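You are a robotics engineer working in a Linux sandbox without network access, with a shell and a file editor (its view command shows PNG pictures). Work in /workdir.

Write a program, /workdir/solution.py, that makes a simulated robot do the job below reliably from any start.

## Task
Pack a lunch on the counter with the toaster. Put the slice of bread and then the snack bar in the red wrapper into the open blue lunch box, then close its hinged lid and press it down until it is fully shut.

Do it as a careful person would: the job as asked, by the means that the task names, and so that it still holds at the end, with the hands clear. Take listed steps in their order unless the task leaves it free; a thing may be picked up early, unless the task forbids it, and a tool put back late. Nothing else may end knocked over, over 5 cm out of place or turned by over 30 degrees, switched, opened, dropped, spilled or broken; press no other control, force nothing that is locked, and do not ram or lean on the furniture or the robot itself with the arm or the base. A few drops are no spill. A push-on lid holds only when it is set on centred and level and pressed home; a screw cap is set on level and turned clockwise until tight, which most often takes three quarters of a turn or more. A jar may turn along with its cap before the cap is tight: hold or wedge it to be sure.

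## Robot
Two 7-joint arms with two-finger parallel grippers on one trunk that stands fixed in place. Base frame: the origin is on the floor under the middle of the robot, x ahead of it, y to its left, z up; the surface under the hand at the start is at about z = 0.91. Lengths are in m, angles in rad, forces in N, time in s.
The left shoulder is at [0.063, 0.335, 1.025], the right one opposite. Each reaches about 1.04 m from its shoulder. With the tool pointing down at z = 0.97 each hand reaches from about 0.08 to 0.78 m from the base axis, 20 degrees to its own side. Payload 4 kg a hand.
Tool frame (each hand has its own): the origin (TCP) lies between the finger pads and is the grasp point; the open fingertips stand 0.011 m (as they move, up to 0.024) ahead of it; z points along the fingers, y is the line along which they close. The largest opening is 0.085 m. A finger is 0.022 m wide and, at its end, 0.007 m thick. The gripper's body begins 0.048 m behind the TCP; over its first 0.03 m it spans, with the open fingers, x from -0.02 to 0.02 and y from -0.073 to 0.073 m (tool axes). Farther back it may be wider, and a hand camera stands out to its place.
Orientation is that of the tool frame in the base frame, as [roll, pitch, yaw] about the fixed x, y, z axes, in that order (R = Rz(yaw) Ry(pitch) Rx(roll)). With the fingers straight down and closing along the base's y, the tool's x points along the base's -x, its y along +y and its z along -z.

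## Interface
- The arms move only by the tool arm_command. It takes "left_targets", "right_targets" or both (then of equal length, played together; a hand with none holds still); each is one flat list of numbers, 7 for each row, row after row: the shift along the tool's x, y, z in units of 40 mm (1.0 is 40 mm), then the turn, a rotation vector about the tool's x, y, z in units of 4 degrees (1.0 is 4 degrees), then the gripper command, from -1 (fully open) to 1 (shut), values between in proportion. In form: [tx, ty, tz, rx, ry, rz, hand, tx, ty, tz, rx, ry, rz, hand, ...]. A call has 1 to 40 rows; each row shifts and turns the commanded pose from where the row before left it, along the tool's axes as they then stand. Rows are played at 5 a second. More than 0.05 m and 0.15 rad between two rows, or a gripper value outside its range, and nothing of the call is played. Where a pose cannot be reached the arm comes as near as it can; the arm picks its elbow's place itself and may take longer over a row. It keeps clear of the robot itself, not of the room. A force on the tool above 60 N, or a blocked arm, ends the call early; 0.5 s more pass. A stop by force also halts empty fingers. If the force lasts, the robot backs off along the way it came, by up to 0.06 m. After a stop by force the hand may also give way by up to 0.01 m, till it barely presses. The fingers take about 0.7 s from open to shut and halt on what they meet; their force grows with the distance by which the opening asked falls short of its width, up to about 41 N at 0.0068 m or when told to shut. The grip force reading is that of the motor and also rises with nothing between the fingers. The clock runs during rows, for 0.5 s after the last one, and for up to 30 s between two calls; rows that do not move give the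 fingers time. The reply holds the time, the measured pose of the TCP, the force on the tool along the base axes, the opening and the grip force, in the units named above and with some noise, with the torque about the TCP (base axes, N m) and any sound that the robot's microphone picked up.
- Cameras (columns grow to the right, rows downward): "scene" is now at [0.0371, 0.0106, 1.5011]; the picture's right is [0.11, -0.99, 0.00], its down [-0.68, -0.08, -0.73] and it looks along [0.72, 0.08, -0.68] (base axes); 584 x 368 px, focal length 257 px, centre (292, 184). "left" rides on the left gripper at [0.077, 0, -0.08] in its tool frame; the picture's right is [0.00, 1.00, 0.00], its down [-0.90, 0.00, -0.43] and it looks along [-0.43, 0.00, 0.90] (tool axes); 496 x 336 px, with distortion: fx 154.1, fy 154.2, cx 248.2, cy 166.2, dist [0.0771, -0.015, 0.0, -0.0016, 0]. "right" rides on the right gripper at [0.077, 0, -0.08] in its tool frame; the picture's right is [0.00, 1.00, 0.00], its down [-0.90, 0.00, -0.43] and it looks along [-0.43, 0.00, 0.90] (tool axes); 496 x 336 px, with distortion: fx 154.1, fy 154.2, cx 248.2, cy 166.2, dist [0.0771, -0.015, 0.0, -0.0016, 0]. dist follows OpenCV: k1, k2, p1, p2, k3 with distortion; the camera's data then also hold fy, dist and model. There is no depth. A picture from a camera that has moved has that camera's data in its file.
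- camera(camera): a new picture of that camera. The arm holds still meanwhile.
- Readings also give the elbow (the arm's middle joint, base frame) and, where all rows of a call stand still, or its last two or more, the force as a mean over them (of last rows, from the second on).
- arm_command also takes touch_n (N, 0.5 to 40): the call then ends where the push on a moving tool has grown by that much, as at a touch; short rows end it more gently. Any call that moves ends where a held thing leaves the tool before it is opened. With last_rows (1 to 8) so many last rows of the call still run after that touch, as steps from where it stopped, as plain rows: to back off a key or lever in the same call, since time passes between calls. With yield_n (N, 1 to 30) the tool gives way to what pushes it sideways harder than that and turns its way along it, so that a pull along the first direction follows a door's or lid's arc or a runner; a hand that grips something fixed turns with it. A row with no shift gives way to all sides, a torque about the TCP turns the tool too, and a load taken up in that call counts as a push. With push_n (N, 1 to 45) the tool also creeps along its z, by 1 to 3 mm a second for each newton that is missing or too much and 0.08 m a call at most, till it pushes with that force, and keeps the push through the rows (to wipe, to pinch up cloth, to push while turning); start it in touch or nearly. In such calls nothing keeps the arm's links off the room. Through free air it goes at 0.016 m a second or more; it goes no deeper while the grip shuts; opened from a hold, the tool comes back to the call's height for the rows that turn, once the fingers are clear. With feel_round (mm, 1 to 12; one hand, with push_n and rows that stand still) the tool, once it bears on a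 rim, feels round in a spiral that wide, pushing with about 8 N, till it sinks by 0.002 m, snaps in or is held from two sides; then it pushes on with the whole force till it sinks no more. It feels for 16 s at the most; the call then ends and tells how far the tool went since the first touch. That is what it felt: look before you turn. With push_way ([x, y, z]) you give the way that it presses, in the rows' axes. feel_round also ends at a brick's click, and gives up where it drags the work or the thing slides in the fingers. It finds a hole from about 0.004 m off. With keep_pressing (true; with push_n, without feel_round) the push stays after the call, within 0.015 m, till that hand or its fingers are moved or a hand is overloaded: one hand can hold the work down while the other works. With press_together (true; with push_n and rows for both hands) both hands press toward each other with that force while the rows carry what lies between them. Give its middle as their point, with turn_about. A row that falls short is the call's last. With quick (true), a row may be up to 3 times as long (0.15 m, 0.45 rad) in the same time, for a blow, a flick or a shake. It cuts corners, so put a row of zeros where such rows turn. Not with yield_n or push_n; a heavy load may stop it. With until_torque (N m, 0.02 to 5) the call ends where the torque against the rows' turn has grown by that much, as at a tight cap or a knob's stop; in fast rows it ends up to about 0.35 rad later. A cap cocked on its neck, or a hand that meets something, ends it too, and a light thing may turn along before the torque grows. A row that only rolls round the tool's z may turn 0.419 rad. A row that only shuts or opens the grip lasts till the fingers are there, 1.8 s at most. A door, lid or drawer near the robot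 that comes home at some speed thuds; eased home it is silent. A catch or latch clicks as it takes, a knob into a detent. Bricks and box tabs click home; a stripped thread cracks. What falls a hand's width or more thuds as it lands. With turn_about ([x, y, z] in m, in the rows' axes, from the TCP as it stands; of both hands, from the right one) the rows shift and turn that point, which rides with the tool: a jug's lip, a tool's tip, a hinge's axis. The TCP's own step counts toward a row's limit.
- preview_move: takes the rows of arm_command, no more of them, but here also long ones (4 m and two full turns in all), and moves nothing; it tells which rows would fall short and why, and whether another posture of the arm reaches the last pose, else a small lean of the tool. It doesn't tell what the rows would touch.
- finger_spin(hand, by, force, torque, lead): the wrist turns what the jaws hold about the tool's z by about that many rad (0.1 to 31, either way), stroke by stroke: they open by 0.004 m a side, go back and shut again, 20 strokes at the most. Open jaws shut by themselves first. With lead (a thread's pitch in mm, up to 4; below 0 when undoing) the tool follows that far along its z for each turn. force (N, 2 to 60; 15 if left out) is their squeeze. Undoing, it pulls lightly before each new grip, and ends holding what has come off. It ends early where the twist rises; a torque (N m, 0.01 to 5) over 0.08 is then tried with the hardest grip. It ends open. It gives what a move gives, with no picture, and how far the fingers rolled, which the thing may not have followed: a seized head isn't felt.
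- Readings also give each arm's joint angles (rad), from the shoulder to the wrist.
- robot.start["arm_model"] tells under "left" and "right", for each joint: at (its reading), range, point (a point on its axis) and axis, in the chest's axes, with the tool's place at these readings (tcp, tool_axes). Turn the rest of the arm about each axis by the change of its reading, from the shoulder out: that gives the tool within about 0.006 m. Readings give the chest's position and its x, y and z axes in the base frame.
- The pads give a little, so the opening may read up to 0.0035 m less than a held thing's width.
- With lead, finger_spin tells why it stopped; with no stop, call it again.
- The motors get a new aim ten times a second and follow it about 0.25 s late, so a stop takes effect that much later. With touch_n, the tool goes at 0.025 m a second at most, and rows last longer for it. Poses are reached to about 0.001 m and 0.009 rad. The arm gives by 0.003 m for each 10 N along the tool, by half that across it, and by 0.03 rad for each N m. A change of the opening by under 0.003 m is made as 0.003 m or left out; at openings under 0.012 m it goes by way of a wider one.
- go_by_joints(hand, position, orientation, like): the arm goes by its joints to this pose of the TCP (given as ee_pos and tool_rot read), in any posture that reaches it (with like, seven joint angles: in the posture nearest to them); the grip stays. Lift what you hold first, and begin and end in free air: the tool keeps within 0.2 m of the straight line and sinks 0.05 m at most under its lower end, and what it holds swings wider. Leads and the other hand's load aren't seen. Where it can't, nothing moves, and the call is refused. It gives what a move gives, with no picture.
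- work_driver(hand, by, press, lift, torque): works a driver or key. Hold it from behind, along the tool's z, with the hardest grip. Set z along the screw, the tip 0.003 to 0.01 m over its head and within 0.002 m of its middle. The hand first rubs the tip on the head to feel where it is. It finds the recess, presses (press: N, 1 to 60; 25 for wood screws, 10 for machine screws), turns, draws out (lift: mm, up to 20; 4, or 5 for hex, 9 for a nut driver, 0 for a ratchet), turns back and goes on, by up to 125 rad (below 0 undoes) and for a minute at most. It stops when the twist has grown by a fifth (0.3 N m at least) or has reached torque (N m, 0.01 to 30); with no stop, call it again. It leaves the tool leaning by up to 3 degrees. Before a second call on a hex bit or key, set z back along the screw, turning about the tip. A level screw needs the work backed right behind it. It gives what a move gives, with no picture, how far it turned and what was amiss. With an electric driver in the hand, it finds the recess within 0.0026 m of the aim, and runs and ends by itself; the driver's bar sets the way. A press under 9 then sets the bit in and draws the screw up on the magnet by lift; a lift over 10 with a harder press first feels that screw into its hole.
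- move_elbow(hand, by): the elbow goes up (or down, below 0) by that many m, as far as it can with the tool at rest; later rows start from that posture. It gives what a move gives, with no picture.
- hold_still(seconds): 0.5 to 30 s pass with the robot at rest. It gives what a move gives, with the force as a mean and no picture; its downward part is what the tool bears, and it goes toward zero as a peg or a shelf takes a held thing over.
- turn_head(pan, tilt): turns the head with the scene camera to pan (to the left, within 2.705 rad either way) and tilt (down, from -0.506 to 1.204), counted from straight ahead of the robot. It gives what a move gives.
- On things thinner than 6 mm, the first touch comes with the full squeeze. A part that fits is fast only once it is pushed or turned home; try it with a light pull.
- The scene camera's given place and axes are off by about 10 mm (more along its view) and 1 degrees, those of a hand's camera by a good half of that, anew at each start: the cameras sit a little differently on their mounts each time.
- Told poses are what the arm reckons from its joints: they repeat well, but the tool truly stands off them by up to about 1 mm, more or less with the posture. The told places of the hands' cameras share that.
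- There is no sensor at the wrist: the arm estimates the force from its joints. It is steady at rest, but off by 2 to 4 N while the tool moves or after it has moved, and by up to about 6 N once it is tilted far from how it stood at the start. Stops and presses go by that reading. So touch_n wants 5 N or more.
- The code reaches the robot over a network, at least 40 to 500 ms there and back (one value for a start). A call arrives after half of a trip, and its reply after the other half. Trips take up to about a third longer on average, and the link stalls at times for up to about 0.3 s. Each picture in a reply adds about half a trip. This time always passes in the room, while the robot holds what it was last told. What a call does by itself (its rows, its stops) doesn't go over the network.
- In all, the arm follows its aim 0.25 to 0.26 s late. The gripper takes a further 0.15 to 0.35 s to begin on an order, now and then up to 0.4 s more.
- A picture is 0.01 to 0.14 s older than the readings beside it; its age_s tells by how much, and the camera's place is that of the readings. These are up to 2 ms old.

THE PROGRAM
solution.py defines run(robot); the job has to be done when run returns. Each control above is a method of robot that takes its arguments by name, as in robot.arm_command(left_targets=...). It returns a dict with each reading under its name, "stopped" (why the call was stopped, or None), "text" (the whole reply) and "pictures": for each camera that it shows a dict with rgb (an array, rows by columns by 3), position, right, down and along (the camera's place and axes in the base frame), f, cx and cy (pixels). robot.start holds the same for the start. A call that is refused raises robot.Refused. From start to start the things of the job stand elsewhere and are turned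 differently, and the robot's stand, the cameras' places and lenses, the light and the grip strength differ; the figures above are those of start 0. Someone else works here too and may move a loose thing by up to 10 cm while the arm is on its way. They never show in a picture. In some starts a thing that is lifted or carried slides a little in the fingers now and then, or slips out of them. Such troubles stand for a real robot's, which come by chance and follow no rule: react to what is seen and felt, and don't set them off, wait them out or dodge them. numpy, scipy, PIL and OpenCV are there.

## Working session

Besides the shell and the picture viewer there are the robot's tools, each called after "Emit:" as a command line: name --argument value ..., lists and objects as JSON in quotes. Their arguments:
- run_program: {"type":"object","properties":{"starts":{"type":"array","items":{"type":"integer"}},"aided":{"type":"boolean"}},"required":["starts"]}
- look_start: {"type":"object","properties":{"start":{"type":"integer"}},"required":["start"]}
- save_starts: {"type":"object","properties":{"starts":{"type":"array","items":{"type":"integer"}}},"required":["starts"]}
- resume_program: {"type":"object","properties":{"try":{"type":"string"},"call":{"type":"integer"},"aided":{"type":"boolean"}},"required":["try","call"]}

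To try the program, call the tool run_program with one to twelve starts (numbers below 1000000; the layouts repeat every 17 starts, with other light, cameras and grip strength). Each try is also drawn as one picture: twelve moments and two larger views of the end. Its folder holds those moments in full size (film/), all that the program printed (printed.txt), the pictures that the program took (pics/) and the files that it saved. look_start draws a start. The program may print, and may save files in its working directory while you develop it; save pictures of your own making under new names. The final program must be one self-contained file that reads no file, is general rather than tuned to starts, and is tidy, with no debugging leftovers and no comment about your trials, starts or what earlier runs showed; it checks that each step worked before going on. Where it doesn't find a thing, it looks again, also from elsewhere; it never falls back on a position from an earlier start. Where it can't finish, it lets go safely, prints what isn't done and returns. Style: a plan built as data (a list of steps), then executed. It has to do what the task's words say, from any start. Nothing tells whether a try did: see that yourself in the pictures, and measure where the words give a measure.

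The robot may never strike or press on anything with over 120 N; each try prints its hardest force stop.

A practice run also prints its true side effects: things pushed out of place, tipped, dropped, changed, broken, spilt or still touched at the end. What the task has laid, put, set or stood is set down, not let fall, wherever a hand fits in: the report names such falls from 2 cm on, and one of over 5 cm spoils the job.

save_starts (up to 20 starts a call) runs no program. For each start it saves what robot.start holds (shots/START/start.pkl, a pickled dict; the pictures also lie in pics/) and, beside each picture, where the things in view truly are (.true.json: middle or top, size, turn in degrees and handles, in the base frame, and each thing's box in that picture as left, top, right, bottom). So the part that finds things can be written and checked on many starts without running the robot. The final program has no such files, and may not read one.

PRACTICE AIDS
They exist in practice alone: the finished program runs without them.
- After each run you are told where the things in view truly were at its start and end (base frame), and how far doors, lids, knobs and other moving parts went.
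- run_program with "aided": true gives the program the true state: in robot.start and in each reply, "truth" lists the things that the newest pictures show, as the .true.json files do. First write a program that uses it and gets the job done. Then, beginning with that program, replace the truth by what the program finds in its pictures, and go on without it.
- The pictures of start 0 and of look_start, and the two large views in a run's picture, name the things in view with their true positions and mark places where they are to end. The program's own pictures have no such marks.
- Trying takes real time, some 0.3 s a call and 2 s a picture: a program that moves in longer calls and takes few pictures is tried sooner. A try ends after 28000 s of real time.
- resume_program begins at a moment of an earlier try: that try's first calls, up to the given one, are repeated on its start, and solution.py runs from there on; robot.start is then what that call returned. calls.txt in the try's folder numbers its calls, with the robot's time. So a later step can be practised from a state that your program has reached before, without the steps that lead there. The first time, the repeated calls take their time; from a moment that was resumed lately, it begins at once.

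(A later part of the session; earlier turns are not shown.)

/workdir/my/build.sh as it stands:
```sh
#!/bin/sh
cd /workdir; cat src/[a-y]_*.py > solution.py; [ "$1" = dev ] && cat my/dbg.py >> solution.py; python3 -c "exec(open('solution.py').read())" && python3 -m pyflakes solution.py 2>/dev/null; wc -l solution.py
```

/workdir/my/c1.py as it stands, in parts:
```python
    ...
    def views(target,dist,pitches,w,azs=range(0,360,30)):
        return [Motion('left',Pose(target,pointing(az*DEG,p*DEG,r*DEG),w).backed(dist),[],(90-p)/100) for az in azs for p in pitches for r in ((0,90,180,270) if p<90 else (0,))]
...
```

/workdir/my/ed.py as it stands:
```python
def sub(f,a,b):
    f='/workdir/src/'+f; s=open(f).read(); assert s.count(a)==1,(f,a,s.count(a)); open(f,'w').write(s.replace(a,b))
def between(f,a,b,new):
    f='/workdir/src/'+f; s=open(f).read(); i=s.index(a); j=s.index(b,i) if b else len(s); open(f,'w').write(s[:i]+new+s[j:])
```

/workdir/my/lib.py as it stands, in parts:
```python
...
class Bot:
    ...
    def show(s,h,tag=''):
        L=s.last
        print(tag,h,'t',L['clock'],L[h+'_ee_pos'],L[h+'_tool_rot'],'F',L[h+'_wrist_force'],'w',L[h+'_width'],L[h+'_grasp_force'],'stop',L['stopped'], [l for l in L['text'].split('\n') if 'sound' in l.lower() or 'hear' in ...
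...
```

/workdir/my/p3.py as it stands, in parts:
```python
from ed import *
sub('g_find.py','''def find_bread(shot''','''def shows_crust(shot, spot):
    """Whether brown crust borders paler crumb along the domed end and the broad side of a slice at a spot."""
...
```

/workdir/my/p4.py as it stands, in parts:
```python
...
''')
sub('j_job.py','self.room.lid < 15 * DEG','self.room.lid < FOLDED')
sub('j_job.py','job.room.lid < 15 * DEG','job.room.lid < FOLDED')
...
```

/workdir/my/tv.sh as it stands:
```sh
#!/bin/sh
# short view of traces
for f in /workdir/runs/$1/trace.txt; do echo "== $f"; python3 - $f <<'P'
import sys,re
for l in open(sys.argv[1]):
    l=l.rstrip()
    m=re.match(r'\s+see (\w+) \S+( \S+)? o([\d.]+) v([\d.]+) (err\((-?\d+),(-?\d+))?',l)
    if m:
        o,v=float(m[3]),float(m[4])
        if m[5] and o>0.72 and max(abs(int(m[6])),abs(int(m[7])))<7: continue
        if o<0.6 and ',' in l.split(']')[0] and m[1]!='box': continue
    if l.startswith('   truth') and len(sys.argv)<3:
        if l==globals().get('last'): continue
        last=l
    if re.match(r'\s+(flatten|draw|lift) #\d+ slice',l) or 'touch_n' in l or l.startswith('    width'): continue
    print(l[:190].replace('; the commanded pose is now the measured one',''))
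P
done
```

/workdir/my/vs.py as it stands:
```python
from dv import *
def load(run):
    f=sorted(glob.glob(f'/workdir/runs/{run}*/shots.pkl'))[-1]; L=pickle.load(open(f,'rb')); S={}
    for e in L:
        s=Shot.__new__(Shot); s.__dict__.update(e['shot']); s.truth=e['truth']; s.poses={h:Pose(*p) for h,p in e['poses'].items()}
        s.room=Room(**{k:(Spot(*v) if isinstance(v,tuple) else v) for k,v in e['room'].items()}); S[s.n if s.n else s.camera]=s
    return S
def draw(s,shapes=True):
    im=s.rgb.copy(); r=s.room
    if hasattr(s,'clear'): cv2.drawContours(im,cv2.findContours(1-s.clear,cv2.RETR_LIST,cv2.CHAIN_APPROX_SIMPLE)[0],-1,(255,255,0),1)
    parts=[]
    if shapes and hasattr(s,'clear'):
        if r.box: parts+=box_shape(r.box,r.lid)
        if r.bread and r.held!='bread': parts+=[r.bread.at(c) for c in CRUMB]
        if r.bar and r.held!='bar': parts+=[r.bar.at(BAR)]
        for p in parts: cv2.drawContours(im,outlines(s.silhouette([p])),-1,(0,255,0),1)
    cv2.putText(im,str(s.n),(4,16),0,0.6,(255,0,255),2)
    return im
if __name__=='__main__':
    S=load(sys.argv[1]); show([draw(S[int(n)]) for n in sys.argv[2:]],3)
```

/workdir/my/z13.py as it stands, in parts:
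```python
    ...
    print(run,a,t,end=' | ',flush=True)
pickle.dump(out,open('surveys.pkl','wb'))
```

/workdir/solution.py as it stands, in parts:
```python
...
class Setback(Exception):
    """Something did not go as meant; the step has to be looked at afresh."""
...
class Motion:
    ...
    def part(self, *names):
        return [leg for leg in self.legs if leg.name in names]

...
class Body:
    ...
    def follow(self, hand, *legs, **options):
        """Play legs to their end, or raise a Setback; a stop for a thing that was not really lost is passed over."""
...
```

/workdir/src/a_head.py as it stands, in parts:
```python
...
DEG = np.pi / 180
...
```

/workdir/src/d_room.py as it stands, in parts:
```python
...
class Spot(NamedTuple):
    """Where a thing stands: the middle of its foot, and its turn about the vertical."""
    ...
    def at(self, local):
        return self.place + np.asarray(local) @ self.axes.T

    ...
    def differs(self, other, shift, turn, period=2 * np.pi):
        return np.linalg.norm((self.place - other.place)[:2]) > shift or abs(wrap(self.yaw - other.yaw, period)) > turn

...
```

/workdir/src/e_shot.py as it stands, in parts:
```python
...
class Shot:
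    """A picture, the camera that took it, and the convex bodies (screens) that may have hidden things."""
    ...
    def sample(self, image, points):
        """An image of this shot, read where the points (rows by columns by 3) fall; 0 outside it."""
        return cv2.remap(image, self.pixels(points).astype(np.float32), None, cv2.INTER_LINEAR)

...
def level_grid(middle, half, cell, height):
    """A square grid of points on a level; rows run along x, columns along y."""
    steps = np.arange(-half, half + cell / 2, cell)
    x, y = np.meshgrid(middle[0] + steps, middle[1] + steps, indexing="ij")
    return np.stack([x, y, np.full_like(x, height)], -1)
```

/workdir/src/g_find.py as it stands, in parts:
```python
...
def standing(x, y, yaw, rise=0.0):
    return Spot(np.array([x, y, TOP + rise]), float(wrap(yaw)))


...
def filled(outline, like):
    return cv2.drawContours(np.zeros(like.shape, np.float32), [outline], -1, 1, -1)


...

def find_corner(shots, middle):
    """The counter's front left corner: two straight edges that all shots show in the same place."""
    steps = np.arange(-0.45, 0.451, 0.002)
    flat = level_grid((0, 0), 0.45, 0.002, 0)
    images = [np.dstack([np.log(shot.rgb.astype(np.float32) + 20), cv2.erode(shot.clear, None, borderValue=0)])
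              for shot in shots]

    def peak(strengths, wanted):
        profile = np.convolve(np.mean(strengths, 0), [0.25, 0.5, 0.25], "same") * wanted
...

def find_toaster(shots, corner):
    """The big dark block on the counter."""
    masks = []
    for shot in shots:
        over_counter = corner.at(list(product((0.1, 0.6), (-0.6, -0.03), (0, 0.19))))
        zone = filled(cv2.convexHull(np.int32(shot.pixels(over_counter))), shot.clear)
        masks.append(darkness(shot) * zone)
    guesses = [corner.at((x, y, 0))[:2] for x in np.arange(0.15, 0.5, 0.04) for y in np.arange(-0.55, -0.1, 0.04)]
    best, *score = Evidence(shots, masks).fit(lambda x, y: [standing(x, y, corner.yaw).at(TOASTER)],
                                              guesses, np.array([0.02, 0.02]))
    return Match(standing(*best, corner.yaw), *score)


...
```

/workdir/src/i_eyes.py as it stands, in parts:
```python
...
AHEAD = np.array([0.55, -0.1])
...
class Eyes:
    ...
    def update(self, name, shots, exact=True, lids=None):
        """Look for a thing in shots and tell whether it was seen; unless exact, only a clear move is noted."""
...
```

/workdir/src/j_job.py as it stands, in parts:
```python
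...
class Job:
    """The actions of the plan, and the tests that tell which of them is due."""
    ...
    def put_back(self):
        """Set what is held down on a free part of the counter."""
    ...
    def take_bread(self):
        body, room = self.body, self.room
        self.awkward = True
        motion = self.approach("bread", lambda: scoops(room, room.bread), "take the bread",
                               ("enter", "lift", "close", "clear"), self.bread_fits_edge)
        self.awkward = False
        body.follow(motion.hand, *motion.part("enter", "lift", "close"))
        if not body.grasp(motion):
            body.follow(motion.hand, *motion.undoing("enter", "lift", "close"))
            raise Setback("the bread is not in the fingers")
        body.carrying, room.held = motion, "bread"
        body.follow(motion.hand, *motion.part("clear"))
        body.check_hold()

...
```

View /workdir/my/z.png

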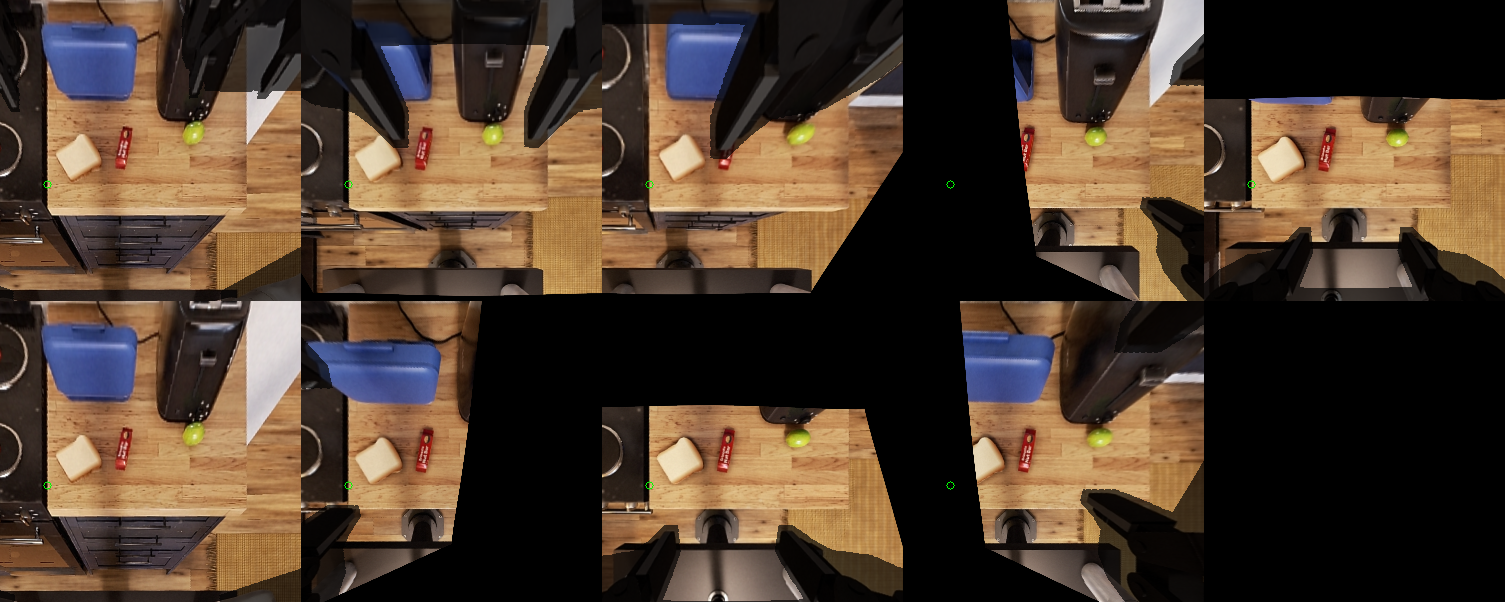

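```bash
cd /workdir/my && cat > z14.py <<'E'
from vs import *
import matplotlib; matplotlib.use('Agg'); import matplotlib.pyplot as plt
D=pickle.load(open('surveys.pkl','rb'))
def shots(run):
    out=[]
    for d in D[run][0]:
        s=Shot.__new__(Shot); s.__dict__.update(d); out.append(s)
    return out
if __name__=='__main__':
  fig,ax=plt.subplots(2,1,figsize=(14,9))
  for run in D:
    V=shots(run); steps=np.arange(-0.45,0.451,0.002); flat=level_grid((0,0),0.45,0.002,0)
    images=[np.dstack([np.log(s.rgb.astype(np.float32)+20),cv2.erode(s.clear,None,borderValue=0)]) for s in V]
    frame=standing(*AHEAD,0); views=np.array([s.sample(i,frame.at(flat)) for s,i in zip(V,images)])[:,:,np.abs(steps)<0.22]
    x=steps+AHEAD[0]-D[run][1][0]
    fronts=[]
    for band in views:
        seen=band[2:,:,3]*band[:-2,:,3]>0.99
        change=np.linalg.norm(band[2:,:,:3]-band[:-2,:,:3],axis=-1)
        fronts.append(np.log(0.02+((np.minimum(change,0.5)*seen).sum(1)+1)/(seen.sum(1)+20))+4)
    ax[0].plot(x[1:-1],np.convolve(np.mean(fronts,0),[.25,.5,.25],'same'),lw=0.6)
    grey=np.ma.masked_where(views[...,3]<0.99,views[...,0])
    off=grey-np.ma.median(grey,0); off=off-np.ma.median(off.reshape(len(V),-1),1)[:,None,None]
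    sp=np.ma.median(off.max(0)-off.min(0),1)
    ax[1].plot(x,sp,lw=0.6)
  for a in ax: a.set_xlim(-0.25,0.3); a.grid()
  plt.tight_layout(); plt.savefig('z.png',dpi=80)
E
OMP_NUM_THREADS=1 python3 z14.py
```

```text
Traceback (most recent call last):
  File "/workdir/my/z14.py", line 2, in <module>
    import matplotlib; matplotlib.use('Agg'); import matplotlib.pyplot as plt
    ^^^^^^^^^^^^^^^^^
ModuleNotFoundError: No module named 'matplotlib'
```

View /workdir/my/z.png

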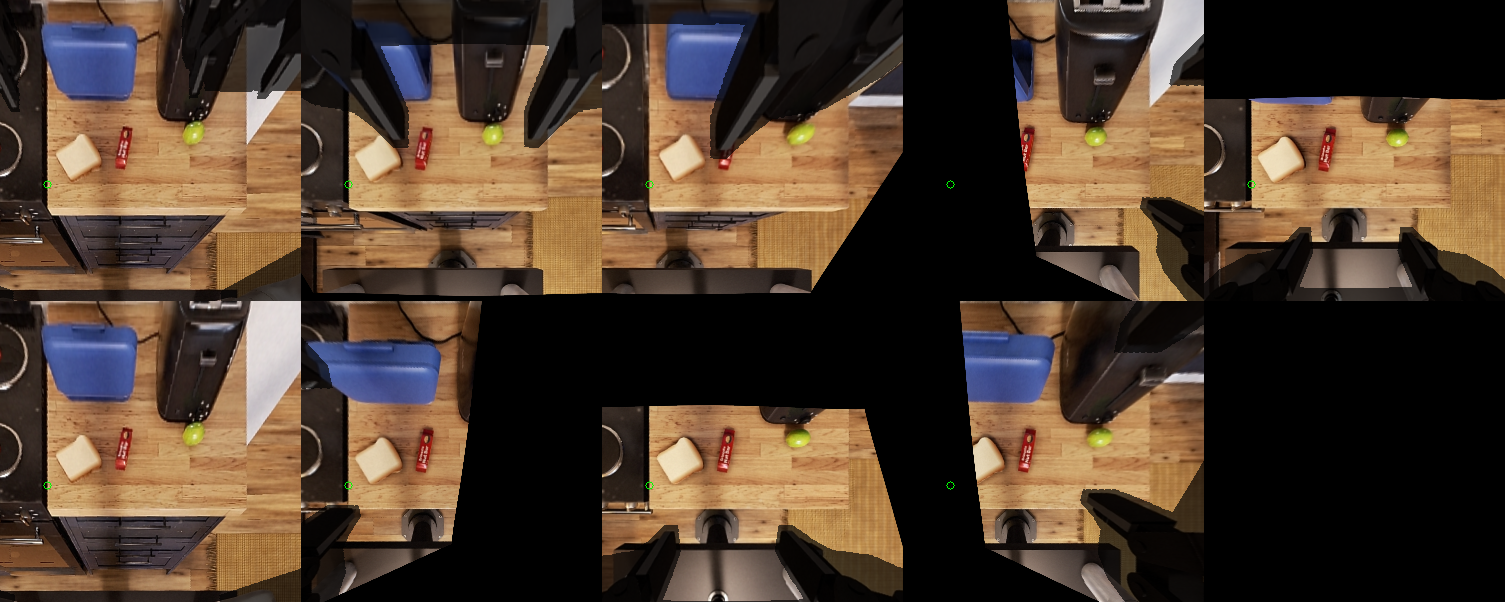

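```bash
cd /workdir/my && cat > z14.py <<'E'
from vs import *
D=pickle.load(open('surveys.pkl','rb'))
def shots(run):
    out=[]
    for d in D[run][0]:
        s=Shot.__new__(Shot); s.__dict__.update(d); out.append(s)
    return out
class Plot:
    def __init__(s,x0,x1,y0,y1):
        s.b=x0,x1,y0,y1; s.im=np.full((330,1100,3),255,np.uint8)
        for x in np.arange(-0.25,0.3,0.05): cv2.line(s.im,tuple(s.p(x,y0)),tuple(s.p(x,y1)),(200,200,200) if abs(x)>0.01 else (0,0,0),1)
        for y in np.linspace(y0,y1,6): cv2.putText(s.im,'%.2f'%y,tuple(s.p(x0,y)),0,0.4,(0,0,0))
    def p(s,x,y): x0,x1,y0,y1=s.b; return np.int32(np.stack([(x-x0)/(x1-x0)*1100,329-(y-y0)/(y1-y0)*329],-1)).tolist()
    def plot(s,x,y,c): cv2.polylines(s.im,[np.int32(s.p(x,np.nan_to_num(np.array(y))))],False,c,1,cv2.LINE_AA)
if __name__=='__main__':
  ax=[Plot(-0.25,0.3,0.5,3.5),Plot(-0.25,0.3,0,1.5)]
  for run in sorted(D,key=lambda r:'141' in r):
    col=(255,0,0) if '141' in run else (60,60,200)
    V=shots(run); steps=np.arange(-0.45,0.451,0.002); flat=level_grid((0,0),0.45,0.002,0)
    images=[np.dstack([np.log(s.rgb.astype(np.float32)+20),cv2.erode(s.clear,None,borderValue=0)]) for s in V]
    frame=standing(*AHEAD,0); views=np.array([s.sample(i,frame.at(flat)) for s,i in zip(V,images)])[:,:,np.abs(steps)<0.22]
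    x=steps+AHEAD[0]-D[run][1][0]
    fronts=[]
    for band in views:
        seen=band[2:,:,3]*band[:-2,:,3]>0.99
        change=np.linalg.norm(band[2:,:,:3]-band[:-2,:,:3],axis=-1)
        fronts.append(np.log(0.02+((np.minimum(change,0.5)*seen).sum(1)+1)/(seen.sum(1)+20))+4)
    ax[0].plot(x[1:-1],np.convolve(np.mean(fronts,0),[.25,.5,.25],'same'),col)
    grey=np.ma.masked_where(views[...,3]<0.99,views[...,0])
    off=grey-np.ma.median(grey,0); off=off-np.ma.median(off.reshape(len(V),-1),1)[:,None,None]
    sp=np.ma.median(off.max(0)-off.min(0),1)
    ax[1].plot(x,sp.filled(0),col)
  show([a.im for a in ax],1)
E
OMP_NUM_THREADS=1 python3 z14.py
```

```text
(no output)
```

View /workdir/my/z.png

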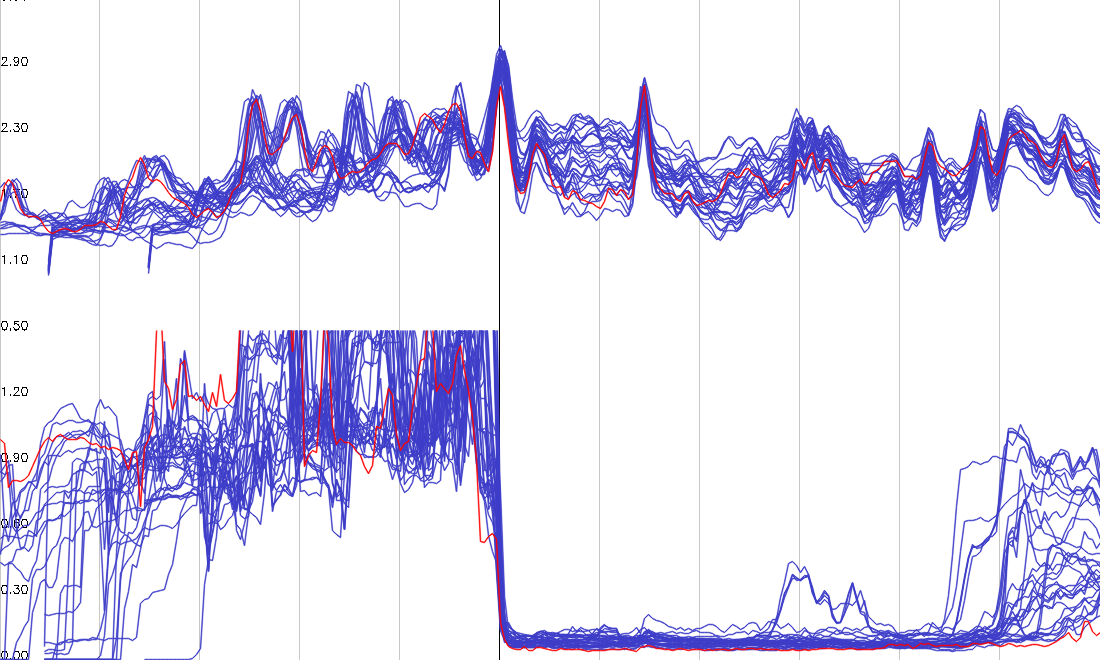

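```bash
cd /workdir/my && cat > e1.py <<'E'
from ed import *
between('g_find.py','def find_corner','def find_toaster','''def disagreement(views):
    """For each row of level views (log colours and a mask), how much their brightness differs."""
    grey = np.ma.masked_where(views[..., 3] < 0.99, views[..., 0])
    off = grey - np.ma.median(grey, 0)
    off -= np.ma.median(off.reshape(len(views), -1), 1)[:, None, None]
    return np.ma.median(off.max(0) - off.min(0), 1).filled(0)


def find_corner(shots, middle):
    """The counter's front left corner: two straight edges; beyond the front one the shots stop agreeing."""
    steps = np.arange(-0.45, 0.451, 0.002)
    flat, strip = level_grid((0, 0), 0.45, 0.002, 0), np.abs(steps) < 0.22
    images = [np.dstack([np.log(shot.rgb.astype(np.float32) + 20), cv2.erode(shot.clear, None, borderValue=0)])
              for shot in shots]

    def views_of(frame):
        return np.array([shot.sample(image, frame.at(flat)) for shot, image in zip(shots, images)])

    def peak(strengths, wanted):
        profile = np.convolve(np.mean(strengths, 0), [0.25, 0.5, 0.25], "same") * wanted
        i = int(np.clip(profile.argmax(), 1, len(profile) - 2))
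        before, top, after = profile[i - 1:i + 2]
        return top, i + 1, steps[i + 1] + 0.001 * (after - before) / (2 * top - before - after + 1e-9)

    def edges(yaw):
        frame, fronts, sides = standing(*middle[:2], yaw), [], []
        views = views_of(frame)
        for band in views[:, :, strip]:
            seen = band[2:, :, 3] * band[:-2, :, 3] > 0.99
            change = np.linalg.norm(band[2:, :, :3] - band[:-2, :, :3], axis=-1)
            fronts.append(np.log(0.02 + ((np.minimum(change, 0.5) * seen).sum(1) + 1) / (seen.sum(1) + 20)) + 4)
        front, row, x = peak(fronts, np.abs(steps[1:-1] - brink) < 0.012)
        for band in views[:, row + 10:row + 220]:
            seen = band[:, 2:, 3] * band[:, :-2, 3] > 0.99
            sides.append(((band[:, :-2, 0] - band[:, 2:, 0]) * seen).sum(0) / (seen.sum(0) + 30))
        side, _, y = peak(sides, steps[1:-1] > 0)
        return front + side, Spot(frame.at((x, y, 0)), yaw)

    unlike = np.minimum(disagreement(views_of(standing(*middle[:2], 0))[:, :, strip]), 0.5)
    brink = steps[np.convolve(unlike, np.repeat([-1, 1], 20), "same")[steps < 0].argmax()]
    return max(map(edges, np.arange(-6, 6.1, 1.0) * DEG), key=lambda found: found[0])[1]


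''')
E
python3 e1.py; cat > z15.py <<'E'
from z14 import *
ax=Plot(-0.25,0.3,-0.3,1.5)
for run in D:
    V=shots(run); t=time.process_time(); c=find_corner(V,AHEAD); print(run[4:],np.round((c.place-D[run][1])[:2]*1000,1),round(c.yaw/DEG),'%.1fs'%(time.process_time()-t),end=' | ')
    steps=np.arange(-0.45,0.451,0.002); flat=level_grid((0,0),0.45,0.002,0)
    images=[np.dstack([np.log(s.rgb.astype(np.float32)+20),cv2.erode(s.clear,None,borderValue=0)]) for s in V]
    frame=standing(*AHEAD,0); views=np.array([s.sample(i,frame.at(flat)) for s,i in zip(V,images)]); row=int((c.place[0]-AHEAD[0]+.45)/.002); sides=[]
    for band in views[:, row + 10:row + 220]:
            seen = band[:, 2:, 3] * band[:, :-2, 3] > 0.99
            sides.append(((band[:, :-2, 0] - band[:, 2:, 0]) * seen).sum(0) / (seen.sum(0) + 30))
    ax.plot(steps[1:-1]+AHEAD[1]-D[run][1][1],np.convolve(np.mean(sides,0),[.25,.5,.25],'same'),(60,60,200))
show([ax.im],1)
E
OMP_NUM_THREADS=1 python3 z15.py
```

```text
start0 [1.2 0.1] 0 2.3s | start1 [-0.4  1.7] 0 2.2s | start2 [ 0.2 -0.2] 0 2.1s | start3 [0.3 0.7] 0 2.2s | start4 [ 1.5 -0.7] 0 2.1s | start5 [0.6 0.9] 0 2.1s | start3 [0.1 0.9] 0 2.3s | start10 [1.  0.2] 0 2.1s | start11 [1.6 0.3] 0 2.1s | start3 [0.2 0.8] 0 2.2s | start7 [-0.8  1.5] 0 2.0s | start8 [-1.5  0.2] 0 2.0s | start9 [0.1 1.4] 0 2.1s | start10 [1.  0.2] 0 2.2s | start12 [-0.1  0.3] 0 2.1s | start13 [ 2.  -0.5] 0 2.1s | start14 [0.5 1.7] 0 2.0s | start15 [-0.3  1.2] 0 2.1s | start16 [0.7 0.3] 0 1.9s | start119 [ 0.6 -0. ] 0 1.9s | start120 [ 1.2 -0.4] 0 2.0s | start121 [0.5 2.2] 0 2.0s | start123 [ 0.7 -0.3] 0 2.0s | start124 [ 0.2 -0.9] 0 1.9s | start125 [ 1.3 -0.4] 0 1.9s | start136 [1.7 1.6] 0 2.0s | start139 [-0.2  0.9] 0 1.9s | start141 [-0.   0.1] 0 2.0s | start143 [0.7 0.9] 0 2.0s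 | start145 [ 0.2 -0.8] 0 2.1s | start147 [0.8 0.2] 0 2.0s | start149 [0.  0.5] 0 2.1s | start150 [0.4 0.9] 0 2.0s | 
```

View /workdir/my/z.png

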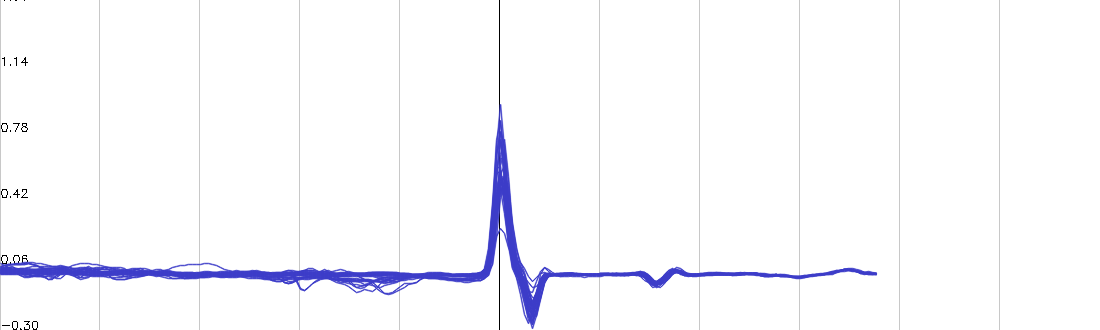

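```bash
cd /workdir/my && cat > e2.py <<'E'
from ed import *
sub('j_job.py','''        body.follow(motion.hand, *motion.part("enter", "lift", "close"))
        if not''','''        body.follow(motion.hand, *motion.part("enter"), touch_n=12)
        body.follow(motion.hand, *motion.part("lift", "close"))
        if not''')
E
python3 e2.py; cat > fA.py <<'E'

_odeliver=Job.deliver; _done=set()
def _deliver(job,ways):
    if job.room.held not in _done:
        _done.add(job.room.held); job.put_back(); raise Setback('forced put back; held=%s'%job.room.held)
    _odeliver(job,ways)
Job.deliver=_deliver
E
./build.sh dev; cat fA.py >> ../solution.py
```

```text
1901 solution.py
```

Emit:
run_program --starts '[141,0]' --aided true

```text
start 141: the program ran to its end; ended at 1062 s after 447 calls; force stops 0; side effects: none; picture: runs/033_start141/film.png
truly, at the start (base frame, m): slice of bread middle [0.519, 0.112, 0.917]; lunch box middle [0.76, 0.056, 0.931], turned 88.0 degrees; snack bar middle [0.549, -0.02, 0.921], turned -11.0 degrees; lunch box lid middle [0.648, 0.059, 1.02], turned to 105.0 degrees (shut 0.0, open 105.0); lime middle [0.58, -0.22, 0.933], turned -90.0 degrees; range oven dial middle [0.382, 0.3, 0.857], turned to 0.0 degrees (shut 0.0, open 260.0); toaster browning dial middle [0.621, -0.23, 0.948], turned to 100.0 degrees (shut 0.0, open 250.0); toaster lever middle [0.731, -0.2, 1.036], slid to -0.0 (shut 0.0, open 0.076); range front right knob middle [0.382, 0.404, 0.857], turned to 180.0 degrees (shut 180.0, open 0.0)
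truly, at the end (base frame, m): lunch box middle [0.763, 0.056, 0.931], turned 88.0 degrees; lunch box lid middle [0.765, 0.056, 0.977], turned to -0.0 degrees (shut 0.0, open 105.0); range front left knob middle [0.382, 0.715, 0.857], turned to 180.0 degrees (shut 180.0, open 0.0); range back left knob middle [0.382, 0.611, 0.857], turned to 180.0 degrees (shut 180.0, open 0.0); saucepan lid middle [0.55, 0.721, 1.035], turned -90.0 degrees; saucepan middle [0.55, 0.637, 0.969], turned -90.0 degrees; range back right knob middle [0.382, 0.507, 0.857], turned to 180.0 degrees (shut 180.0, open 0.0)
truly, parts that move: lunch box lid turns from 0 (shut) to 105 (open) degrees: 105 at the start, -0 to 105 on the way, -0 at the end; range oven dial turns from 0 (shut) to 260 (open) degrees: 0 at the start, 0 to 0 on the way, 0 at the end; toaster browning dial turns from 0 (shut) to 250 (open) degrees: 100 at the start, 100 to 100 on the way, 100 at the end; toaster lever slides from 0 (shut) to 76 (open) mm: -0 at the start, -0 to -0 on the way, -0 at the end; range front right knob turns from 180 (shut) to 0 (open) degrees: 180 at the start, 180 to 180 on the way, 180 at the end; range back right knob turns from 180 (shut) to 0 (open) degrees: 180 at the start, 180 to 180 on the way, 180 at the end; range back left knob turns from 180 (shut) to 0 (open) degrees: 180 at the start, 180 to 180 on the way, 180 at the end; range front left knob turns from 180 (shut) to 0 (open) degrees: 180 at the start, 180 to 180 on the way, 180 at the end
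Setback at 'take the bread': there is no clear way to take the bread
Setback at 'lay the bread in the box': the bread slipped out of the fingers
Setback at 'slide the bread to the counter's edge': the bread is not where it was expected
Setback at 'find the bread': the bread was not found
Setback at 'find the bread': the bread was not found
Setback at 'slide the bread to the counter's edge': the bread is no longer seen where it was
Setback at 'slide the bread to the counter's edge': the bread is no longer seen where it was
Setback at 'take the bread': there is no clear way to take the bread
Setback at 'slide the bread to the counter's edge': the bread is no longer seen where it was
Setback at 'set the snack bar in the box': the bar slipped out of the fingers
Done: the bread and the snack bar are in the lunch box, and its lid is shut.

start 0: the program ran to its end; ended at 517 s after 207 calls; force stops 0; side effects: none; picture: runs/033_start0/film.png
truly, at the start (base frame, m): slice of bread middle [0.422, 0.044, 0.917]; lunch box middle [0.712, 0.015, 0.931], turned 180.0 degrees; snack bar middle [0.352, -0.134, 0.921], turned 90.0 degrees; lunch box lid middle [0.711, -0.097, 1.02], turned to 105.0 degrees (shut 0.0, open 105.0); lime middle [0.45, -0.305, 0.933], turned -90.0 degrees; range oven dial middle [0.332, 0.25, 0.857], turned to 0.0 degrees (shut 0.0, open 260.0); toaster browning dial middle [0.571, -0.28, 0.948], turned to 100.0 degrees (shut 0.0, open 250.0); toaster lever middle [0.681, -0.25, 1.036], slid to -0.0 (shut 0.0, open 0.076); range front right knob middle [0.332, 0.354, 0.857], turned to 180.0 degrees (shut 180.0, open 0.0); toaster middle [0.712, -0.25, 1.005], turned -90.0 degrees
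truly, at the end (base frame, m): slice of bread middle [0.361, 0.023, 0.916]; lunch box middle [0.712, 0.015, 0.931], turned 180.0 degrees; snack bar middle [0.352, -0.134, 0.921], turned 90.0 degrees; lunch box lid middle [0.711, -0.097, 1.02], turned to 105.0 degrees (shut 0.0, open 105.0); sponge middle [0.41, 0.83, 0.926]; range front left knob middle [0.332, 0.665, 0.857], turned to 180.0 degrees (shut 180.0, open 0.0); saucepan lid middle [0.5, 0.671, 1.035], turned -90.0 degrees; range back left knob middle [0.332, 0.561, 0.857], turned to 180.0 degrees (shut 180.0, open 0.0); saucepan middle [0.5, 0.587, 0.969], turned -90.0 degrees; range back right knob middle [0.332, 0.457, 0.857], turned to 180.0 degrees (shut 180.0, open 0.0)
truly, parts that move: lunch box lid turns from 0 (shut) to 105 (open) degrees: 105 at the start, 105 to 105 on the way, 105 at the end; range oven dial turns from 0 (shut) to 260 (open) degrees: 0 at the start, 0 to 0 on the way, 0 at the end; toaster browning dial turns from 0 (shut) to 250 (open) degrees: 100 at the start, 100 to 100 on the way, 100 at the end; toaster lever slides from 0 (shut) to 76 (open) mm: -0 at the start, -0 to -0 on the way, -0 at the end; range front right knob turns from 180 (shut) to 0 (open) degrees: 180 at the start, 180 to 180 on the way, 180 at the end; range back right knob turns from 180 (shut) to 0 (open) degrees: 180 at the start, 180 to 180 on the way, 180 at the end; range back left knob turns from 180 (shut) to 0 (open) degrees: 180 at the start, 180 to 180 on the way, 180 at the end; range front left knob turns from 180 (shut) to 0 (open) degrees: 180 at the start, 180 to 180 on the way, 180 at the end
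Setback at 'lay the bread in the box': forced put back; held=None
Setback at 'take the bread': the bread is not in the fingers
Setback at 'take the bread': the bread does not lie as it should
Setback at 'take the bread': the bread is not in the fingers
Setback at 'take the bread': the bread does not lie as it should
Setback at 'take the bread': the bread is not in the fingers
Not done: take the bread; lay the bread in the box; ease the bread flat; take the snack bar; set the snack bar in the box; fold the lid down; press the lid shut; take the hands away
```

```bash
cd /workdir/my && ./tv.sh '033_start141' | cut -c1-170 | head -150
```

```text
== /workdir/runs/033_start141/trace.txt
#0 t0 look over the counter
   truth box[0.76,0.056,0.931]88.0/0 bread[0.519,0.112,0.917]/0.923 bar[0.549,-0.02,0.921]-11.0/0 lid 105.0
#33 t65 slide the bread to the counter's edge
  plan slide the bread to the edge: r c1.3 az122 p90 [0.52  0.112 1.012]  0s
   truth box[0.76,0.056,0.932]88.0/0 bread[0.397,-0.098,0.915]/0.923 bar[0.549,-0.02,0.921]-11.0/0 lid 105.0
#57 t149 take the bread
  SETBACK there is no clear way to take the bread
#57 t149 slide the bread to the counter's edge
  plan slide the bread to the edge: r c0.1 az178 p90 [ 0.394 -0.098  1.012]  0s
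    see box [66, 67] o0.00 v0.00
   truth box[0.76,0.056,0.932]88.0/0 bread[0.399,0.038,0.916]/0.923 bar[0.549,-0.02,0.921]-11.0/0 lid 105.0
#67 t192 take the bread
  plan take the bread: l c4.4 az18 p43 [0.33  0.036 0.954] [-1.57  0.24  0.  ] 6s
    see bar [81, 82] o0.00 v0.00
      close #85 slice [-39  -7  -5] [ 46 -12  16] [-65  27  77] [ 29  26 105] w 0.0104 1.8 g0.0101/1.8 g0.0101/1.4 g0.0101/1.4
      clear #89 slice [-39  -6  -5] [ 47 -14  21] [-70 -27  75] [ 35 -29 104] w 0.0101 1.1 g0.0101/0.9 g0.0101/1.0 g0.0101/1.1
  #93 t252 arm_command stop=stopped in row 4 (left hand): the held thing left the tool [] g0.0091/0.2 g0.0091/0.1 g0.0091/0.2 g0.0029/8.3 g0.0029/
   truth box[0.76,0.056,0.932]88.0/0 bread[0.438,0.036,0.964]/1.017 bar[0.549,-0.02,0.921]-11.0/0 lid 105.0
#100 t261 lay the bread in the box
  #101 t263 arm_command stop=stopped in row 7 (left hand): the held thing left the tool [] g0.0061/0.0 g0.0061/0.1 g0.0061/0.1
      carry #105 slice [-114  -54  104] [-18 -71 116] [-109   13  174] [-23  -2 192] w 0.05 0.1
  SETBACK the bread slipped out of the fingers
   truth box[0.76,0.056,0.932]88.0/0 bread[0.555,0.1,0.917]/0.923 bar[0.549,-0.02,0.921]-11.0/0 lid 105.0
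#105 t269 find the bread
    see bread [111] o0.00 v0.00
    see bread [115] o0.00 v0.00
    see bread [118] o0.00 v0.00
#123 t305 slide the bread to the counter's edge
  plan slide the bread to the edge: l c1.1 az-172 p90 [0.552 0.1   1.012]  0s
    see bread [128] o0.00 v0.00
  plan slide the bread to the edge: l c1.1 az-171 p90 [0.552 0.1   1.012]  0s
    see bread [139] o0.80 v0.59 err(-12,-6 yaw-82)
  plan slide the bread to the edge: l c1.5 az98 p90 [0.543 0.094 1.012]  0s
    see bread [147] o0.00 v0.00
    see bread [150] o0.00 v0.00
    see box [155, 156] o0.95 v0.50 err(10,0,-0d)
    see bar [155, 156] o0.00 v0.00
    see bread [155] o0.00 v0.00
    see bread [161] o0.69 v1.00 err(6,9 yaw87)
    see bread [163] o0.66 v1.00 err(4,10 yaw85)
    see bread [166] o0.00 v0.00
  SETBACK the bread is not where it was expected
   truth box[0.76,0.056,0.932]88.0/0 bread[0.393,0.055,0.916]/0.923 bar[0.549,-0.02,0.921]-11.0/0 lid 105.0
#166 t432 find the bread
    see bread [174] o0.00 v0.00
    see bread [177] o0.00 v0.00
    see bread [180] o0.00 v0.00
    see bread [182] o0.00 v0.00
    see bread [185] o0.00 v0.00
    see bread [187] o0.00 v0.00
    see bread [190] o0.00 v0.00
  SETBACK the bread was not found
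#190 t478 find the bread
    see bread [193] o0.00 v0.00
    see bread [197] o0.00 v0.00
    see bread [200] o0.00 v0.00
    see bread [205] o0.00 v0.00
    see bread [208] o0.00 v0.00
    see bread [211] o0.00 v0.00
    see bread [213] o0.00 v0.00
  SETBACK the bread was not found
  #214 back_off l [0.628 0.057 1.164] [-0.071  0.    -0.   ]
#214 t526 find the bread
    see bread [219] o0.00 v0.00
    see bread [223] o0.77 v1.00 err(5,9 yaw85)
    see bread [226] o0.58 v1.00 err(4,8 yaw85)
#226 t549 slide the bread to the counter's edge
  plan slide the bread to the edge: l c0.3 az-95 p90 [0.398 0.064 1.012]  0s
    see bread [230] o0.69 v0.62 err(-1,-5 yaw-96)
    see bread [233] o0.00 v0.00
  SETBACK the bread is no longer seen where it was
  #234 back_off l [0.397 0.064 0.949] [0.    0.    0.071]
#234 t576 slide the bread to the counter's edge
  plan slide the bread to the edge: l c0.1 az-95 p90 [0.398 0.064 1.012]  0s
    see bread [236] o0.69 v0.56 err(-3,-6 yaw-96)
    see bread [239] o0.00 v0.00
   truth box[0.76,0.056,0.932]88.0/0 bread[0.405,0.068,0.916]/0.923 bar[0.549,-0.02,0.921]-11.0/0 lid 105.0
#245 t606 slide the bread to the counter's edge
  plan slide the bread to the edge: l c0.1 az-8 p90 [0.408 0.07  1.012]  0s
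    see bread [250] o0.00 v0.00
  SETBACK the bread is no longer seen where it was
  #251 back_off l [0.409 0.069 0.95 ] [-0.    0.    0.07]
#251 t627 slide the bread to the counter's edge
  plan slide the bread to the edge: l c0.0 az-8 p90 [0.409 0.069 1.012]  0s
    see bread [256] o0.00 v0.00
    see box [260, 261] o0.00 v0.00
    see bar [260, 261] o0.00 v0.00
    see bread [260] o0.78 v0.74 err(7,-2 yaw1)
   truth box[0.76,0.056,0.932]88.0/0 bread[0.393,0.005,0.915]/0.923 bar[0.549,-0.02,0.921]-11.0/0 lid 105.0
#261 t647 take the bread
  SETBACK there is no clear way to take the bread
#261 t647 slide the bread to the counter's edge
  plan slide the bread to the edge: l c0.0 az1 p90 [0.4   0.003 1.012]  0s
    see box [263, 264] o0.00 v0.00
    see bar [263, 264] o0.00 v0.00
    see bread [263] o0.00 v0.00
    see bread [267] o0.00 v0.00
  plan slide the bread to the edge: l c0.1 az1 p90 [0.4   0.003 1.012]  0s
    see box [270, 271] o0.00 v0.00
    see bar [270, 271] o0.00 v0.00
    see bread [270] o0.00 v0.00
    see bread [273] o0.00 v0.00
  SETBACK the bread is no longer seen where it was
  #274 back_off l [0.4   0.003 0.95 ] [ 0.   -0.    0.07]
#274 t712 slide the bread to the counter's edge
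  plan slide the bread to the edge: l c0.0 az1 p90 [0.4   0.003 1.012]  0s
    see box [276, 277] o0.00 v0.00
    see bar [276, 277] o0.00 v0.00
    see bread [276] o0.00 v0.00
    see bread [279] o0.00 v0.00
    see box [283, 284] o0.00 v0.00
    see bar [283, 284] o0.00 v0.00
    see bread [283] o0.00 v0.00
    see bread [287] o0.68 v1.00 err(5,-2 yaw-2)
   truth box[0.76,0.056,0.932]88.0/0 bread[0.389,-0.026,0.914]/0.924 bar[0.549,-0.02,0.921]-11.0/0 lid 105.0
#287 t751 take the bread
  plan take the bread: l c4.6 az11 p45 [ 0.331 -0.045  0.955] [-1.57  0.12 -0.01] 7s
    see bread [294] o0.00 v0.00
  plan take the bread: l c5.0 az19 p43 [ 0.327 -0.019  0.954] [-1.57  0.24  0.01] 6s
    see bread [307] o0.00 v0.00
      close #311 slice [-47 -20  -7] [35 -5  9] [-76  24  72] [23 25 98] w 0.0097 0.4 g0.0097/0.5 g0.0097/0.2 g0.0097/0.2 g0.0036/6.1 g0.0036/5.8 g0.0036/5.6
      clear #319 slice [-52 -15  -5] [36 -5  8] [-75 -34  74] [ 31 -26  95] w 0.0036 4.6 g0.0036/4.9 g0.0036/5.4 g0.0036/5.2
   truth box[0.76,0.056,0.932]88.0/0 bread[0.434,-0.026,0.967]/1.022 bar[0.549,-0.02,0.921]-11.0/0 lid 105.0
#322 t828 lay the bread in the box
    see bar [323, 324] o0.00 v0.00
      carry #326 slice [-51 -15  -3] [35 -3 10] [-72 -48  71] [ 33 -31  93] w 0.0036 4.7
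      lower #329 slice [-50  -7  -8] [35 -5  9] [-75  17  77] [ 23  22 103] w 0.0036 5.2
    see bread [338] o0.00 v0.00
   truth box[0.76,0.056,0.932]88.0/0 bread[0.763,0.028,0.921]/0.927 bar[0.549,-0.02,0.921]-11.0/0 lid 105.0
#343 t869 take the snack bar
  plan take the bar: l c3.0 az-10 p60 [ 0.522 -0.014  1.014]  5s
      lift #359 bar off [-1.  0.  0.] 2 g0.0336/18.4 g0.0336/18.4 g0.0336/18.0
   truth box[0.76,0.056,0.932]88.0/0 bread[0.763,0.028,0.921]/0.927 bar[0.55,-0.019,0.954]-11.0/2 lid 105.0
#362 t904 set the snack bar in the box
  #363 t906 arm_command stop=stopped in row 6 (left hand): the held thing left the tool [] g0.0312/0.1 g0.0312/0.1 g0.0312/0.1
  SETBACK the bar slipped out of the fingers
   truth box[0.76,0.056,0.932]88.0/0 bread[0.763,0.028,0.921]/0.927 bar[0.51,0.016,0.921]-6.0/0 lid 105.0
#367 t912 find the snack bar
#379 t938 take the snack bar
  plan take the bar: l c3.9 az-4 p48 [0.494 0.017 1.008]  4s
      lift #398 bar off [ 0.  0. -0.] 1 g0.0333/18.4 g0.0333/18.4 g0.0333/18.1
   truth box[0.76,0.056,0.932]88.0/0 bread[0.763,0.028,0.921]/0.927 bar[0.51,0.016,0.955]-5.0/1 lid 105.0
#401 t982 set the snack bar in the box
      carry #404 bar off [-1.  1.  1.] 6
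      lower #407 bar off [-1.  1.  2.] 6
   truth box[0.76,0.056,0.932]88.0/0 bread[0.763,0.028,0.92]/0.927 bar[0.767,0.039,0.936]-77.0/3 lid 105.0
#416 t1008 fold the lid down
  plan push the lid over: l c0.3 az-47 p45 [0.576 0.076 1.115]  0s
   truth box[0.76,0.056,0.932]88.0/0 bread[0.763,0.028,0.92]/0.927 bar[0.767,0.039,0.936]-77.0/3 lid 2.6
```

```bash
cd /workdir/my && ./tv.sh '033_start0' | cut -c1-190 | head -80
```

```text
== /workdir/runs/033_start0/trace.txt
#0 t0 look over the counter
   truth box[0.712,0.015,0.931]180.0/0 bread[0.422,0.044,0.917]/0.923 bar[0.352,-0.134,0.921]90.0/0 lid 105.0
#32 t64 slide the bread to the counter's edge
  plan slide the bread to the edge: l c0.4 az-15 p90 [0.424 0.044 1.012]  0s
    see bread [39] o0.00 v0.00
   truth box[0.712,0.015,0.931]180.0/0 bread[0.348,0.059,0.916]/0.923 bar[0.352,-0.134,0.921]90.0/0 lid 105.0
#44 t111 take the bread
  plan take the bread: r c2.7 az-0 p45 [0.284 0.062 0.955] [-1.57  0.    0.  ] 2s
      close #61 slice [42 -9  4] [-46 -10   6] [-51  26  92] [46 26 98] w 0.01 1.7 g0.0100/1.8 g0.0100/1.9 g0.0100/1.1
      clear #65 slice [-46  -8   5] [ 44 -11   9] [ 54 -28  91] [-55 -28  92] w 0.01 1.1 g0.0100/0.9 g0.0100/1.3 g0.0100/0.8 g0.0080/1.7 g0.0080/1.4 g0.0080/1.5
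   truth box[0.712,0.015,0.931]180.0/0 bread[0.388,0.058,0.965]/1.019 bar[0.352,-0.134,0.921]90.0/0 lid 105.0
#72 t169 lay the bread in the box
      carry #73 slice [-46  -8   6] [ 45 -10   8] [ 55 -39  87] [-53 -41  89] w 0.008 1.2
      lower #74 slice [-46  -7   6] [ 45 -10   9] [56 19 89] [-54  19  91] w 0.008 1.3
  SETBACK forced put back; held=None
   truth box[0.712,0.015,0.931]180.0/0 bread[0.452,0.08,0.917]/0.923 bar[0.352,-0.134,0.921]90.0/0 lid 105.0
#78 t184 slide the bread to the counter's edge
  plan slide the bread to the edge: r c0.3 az-0 p90 [0.44  0.08  1.015]  0s
  plan slide the bread to the edge: r c0.1 az1 p90 [0.453 0.081 1.012]  0s
    see bread [87] o0.68 v0.56 err(1,3 yaw-2)
    see box [91, 92] o0.00 v0.00
   truth box[0.712,0.015,0.931]180.0/0 bread[0.349,0.025,0.916]/0.923 bar[0.352,-0.134,0.921]90.0/0 lid 105.0
#92 t251 take the bread
  plan take the bread: r c2.0 az-1 p45 [0.283 0.027 0.955] [-1.57  0.    0.  ] 2s
      close #101 slice [ 42 -10   4] [-45 -10   7] [-50  27  92] [48 26 96] w 0.01 0.9 g0.0100/1.0 g0.0100/0.6 g0.0100/0.7
  #105 t276 arm_command stop=stopped in row 4 (right hand): the held thing left the tool [] g0.0092/0.3 g0.0092/0.4 g0.0092/0.0 g0.0073/0.1 g0.007
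      close #113 slice [ 40 -37   0] [-45 -37   5] [-49   3  88] [49  2 90] w 0.0587 0.3
  SETBACK the bread is not in the fingers
   truth box[0.712,0.015,0.931]180.0/0 bread[0.362,0.025,0.916]/0.923 bar[0.352,-0.134,0.921]90.0/0 lid 105.0
  #117 back_off r [0.283 0.027 0.956] [-0.037  0.026  0.053]
#117 t297 take the bread
  plan take the bread: r c1.9 az-12 p45 [0.279 0.031 0.955] [-1.57 -0.12  0.  ] 2s
  SETBACK the bread does not lie as it should
#120 t300 slide the bread to the counter's edge
  plan slide the bread to the edge: r c0.2 az-0 p90 [0.362 0.024 1.012]  0s
    see box [124, 125] o0.00 v0.00
  plan slide the bread to the edge: r c0.0 az-2 p90 [0.363 0.026 1.012]  0s
    see box [127, 128] o0.00 v0.00
    see box [134, 135] o0.00 v0.00
   truth box[0.712,0.015,0.931]180.0/0 bread[0.348,0.024,0.916]/0.923 bar[0.352,-0.134,0.921]90.0/0 lid 105.0
#135 t364 take the bread
  plan take the bread: r c2.1 az1 p45 [0.282 0.024 0.955] [-1.57  0.    0.  ] 2s
      close #144 slice [ 41 -12   4] [-45 -12   7] [-49  27  92] [49 26 96] w 0.0095 0.5 g0.0095/0.0 g0.0095/0.0 g0.0095/0.3 g0.0095/0.1 g0.0095/0.2 g0.0095/0.4 g0.0065/1.2 g0.0065/0.8 g0.00
      close #156 slice [ 41 -37   0] [-45 -36   4] [-49   3  88] [50  2 90] w 0.0587 0.3
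  SETBACK the bread is not in the fingers
   truth box[0.712,0.015,0.931]180.0/0 bread[0.36,0.024,0.916]/0.923 bar[0.352,-0.134,0.921]90.0/0 lid 105.0
  #160 back_off r [0.282 0.024 0.954] [-0.035  0.061  0.   ]
#160 t411 take the bread
  plan take the bread: r c1.5 az-2 p45 [0.277 0.027 0.955] [-1.57  0.    0.  ] 2s
  SETBACK the bread does not lie as it should
#163 t414 slide the bread to the counter's edge
  plan slide the bread to the edge: r c0.2 az1 p90 [0.361 0.024 1.012]  0s
    see box [168, 169] o0.00 v0.00
    see box [175, 176] o0.00 v0.00
   truth box[0.712,0.015,0.931]180.0/0 bread[0.349,0.024,0.916]/0.923 bar[0.352,-0.134,0.921]90.0/0 lid 105.0
#176 t456 take the bread
  plan take the bread: r c2.0 az1 p45 [0.282 0.023 0.955] [-1.57  0.    0.  ] 2s
      close #185 slice [ 40 -12   4] [-45 -12   9] [-49  28  93] [49 25 96] w 0.0095 0.3 g0.0095/0.5 g0.0095/0.2 g0.0095/0.0 g0.0095/0.4 g0.0095/0.0 g0.0095/0.4 g0.0060/0.9 g0.0060/0.3 g0.00
      close #197 slice [ 40 -37   0] [-45 -37   5] [-50   3  88] [48  3 91] w 0.0587 0.6
  SETBACK the bread is not in the fingers
   truth box[0.712,0.015,0.931]180.0/0 bread[0.361,0.023,0.916]/0.923 bar[0.352,-0.134,0.921]90.0/0 lid 105.0
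  #201 back_off r [0.281 0.024 0.955] [-0.035  0.06   0.   ]
```

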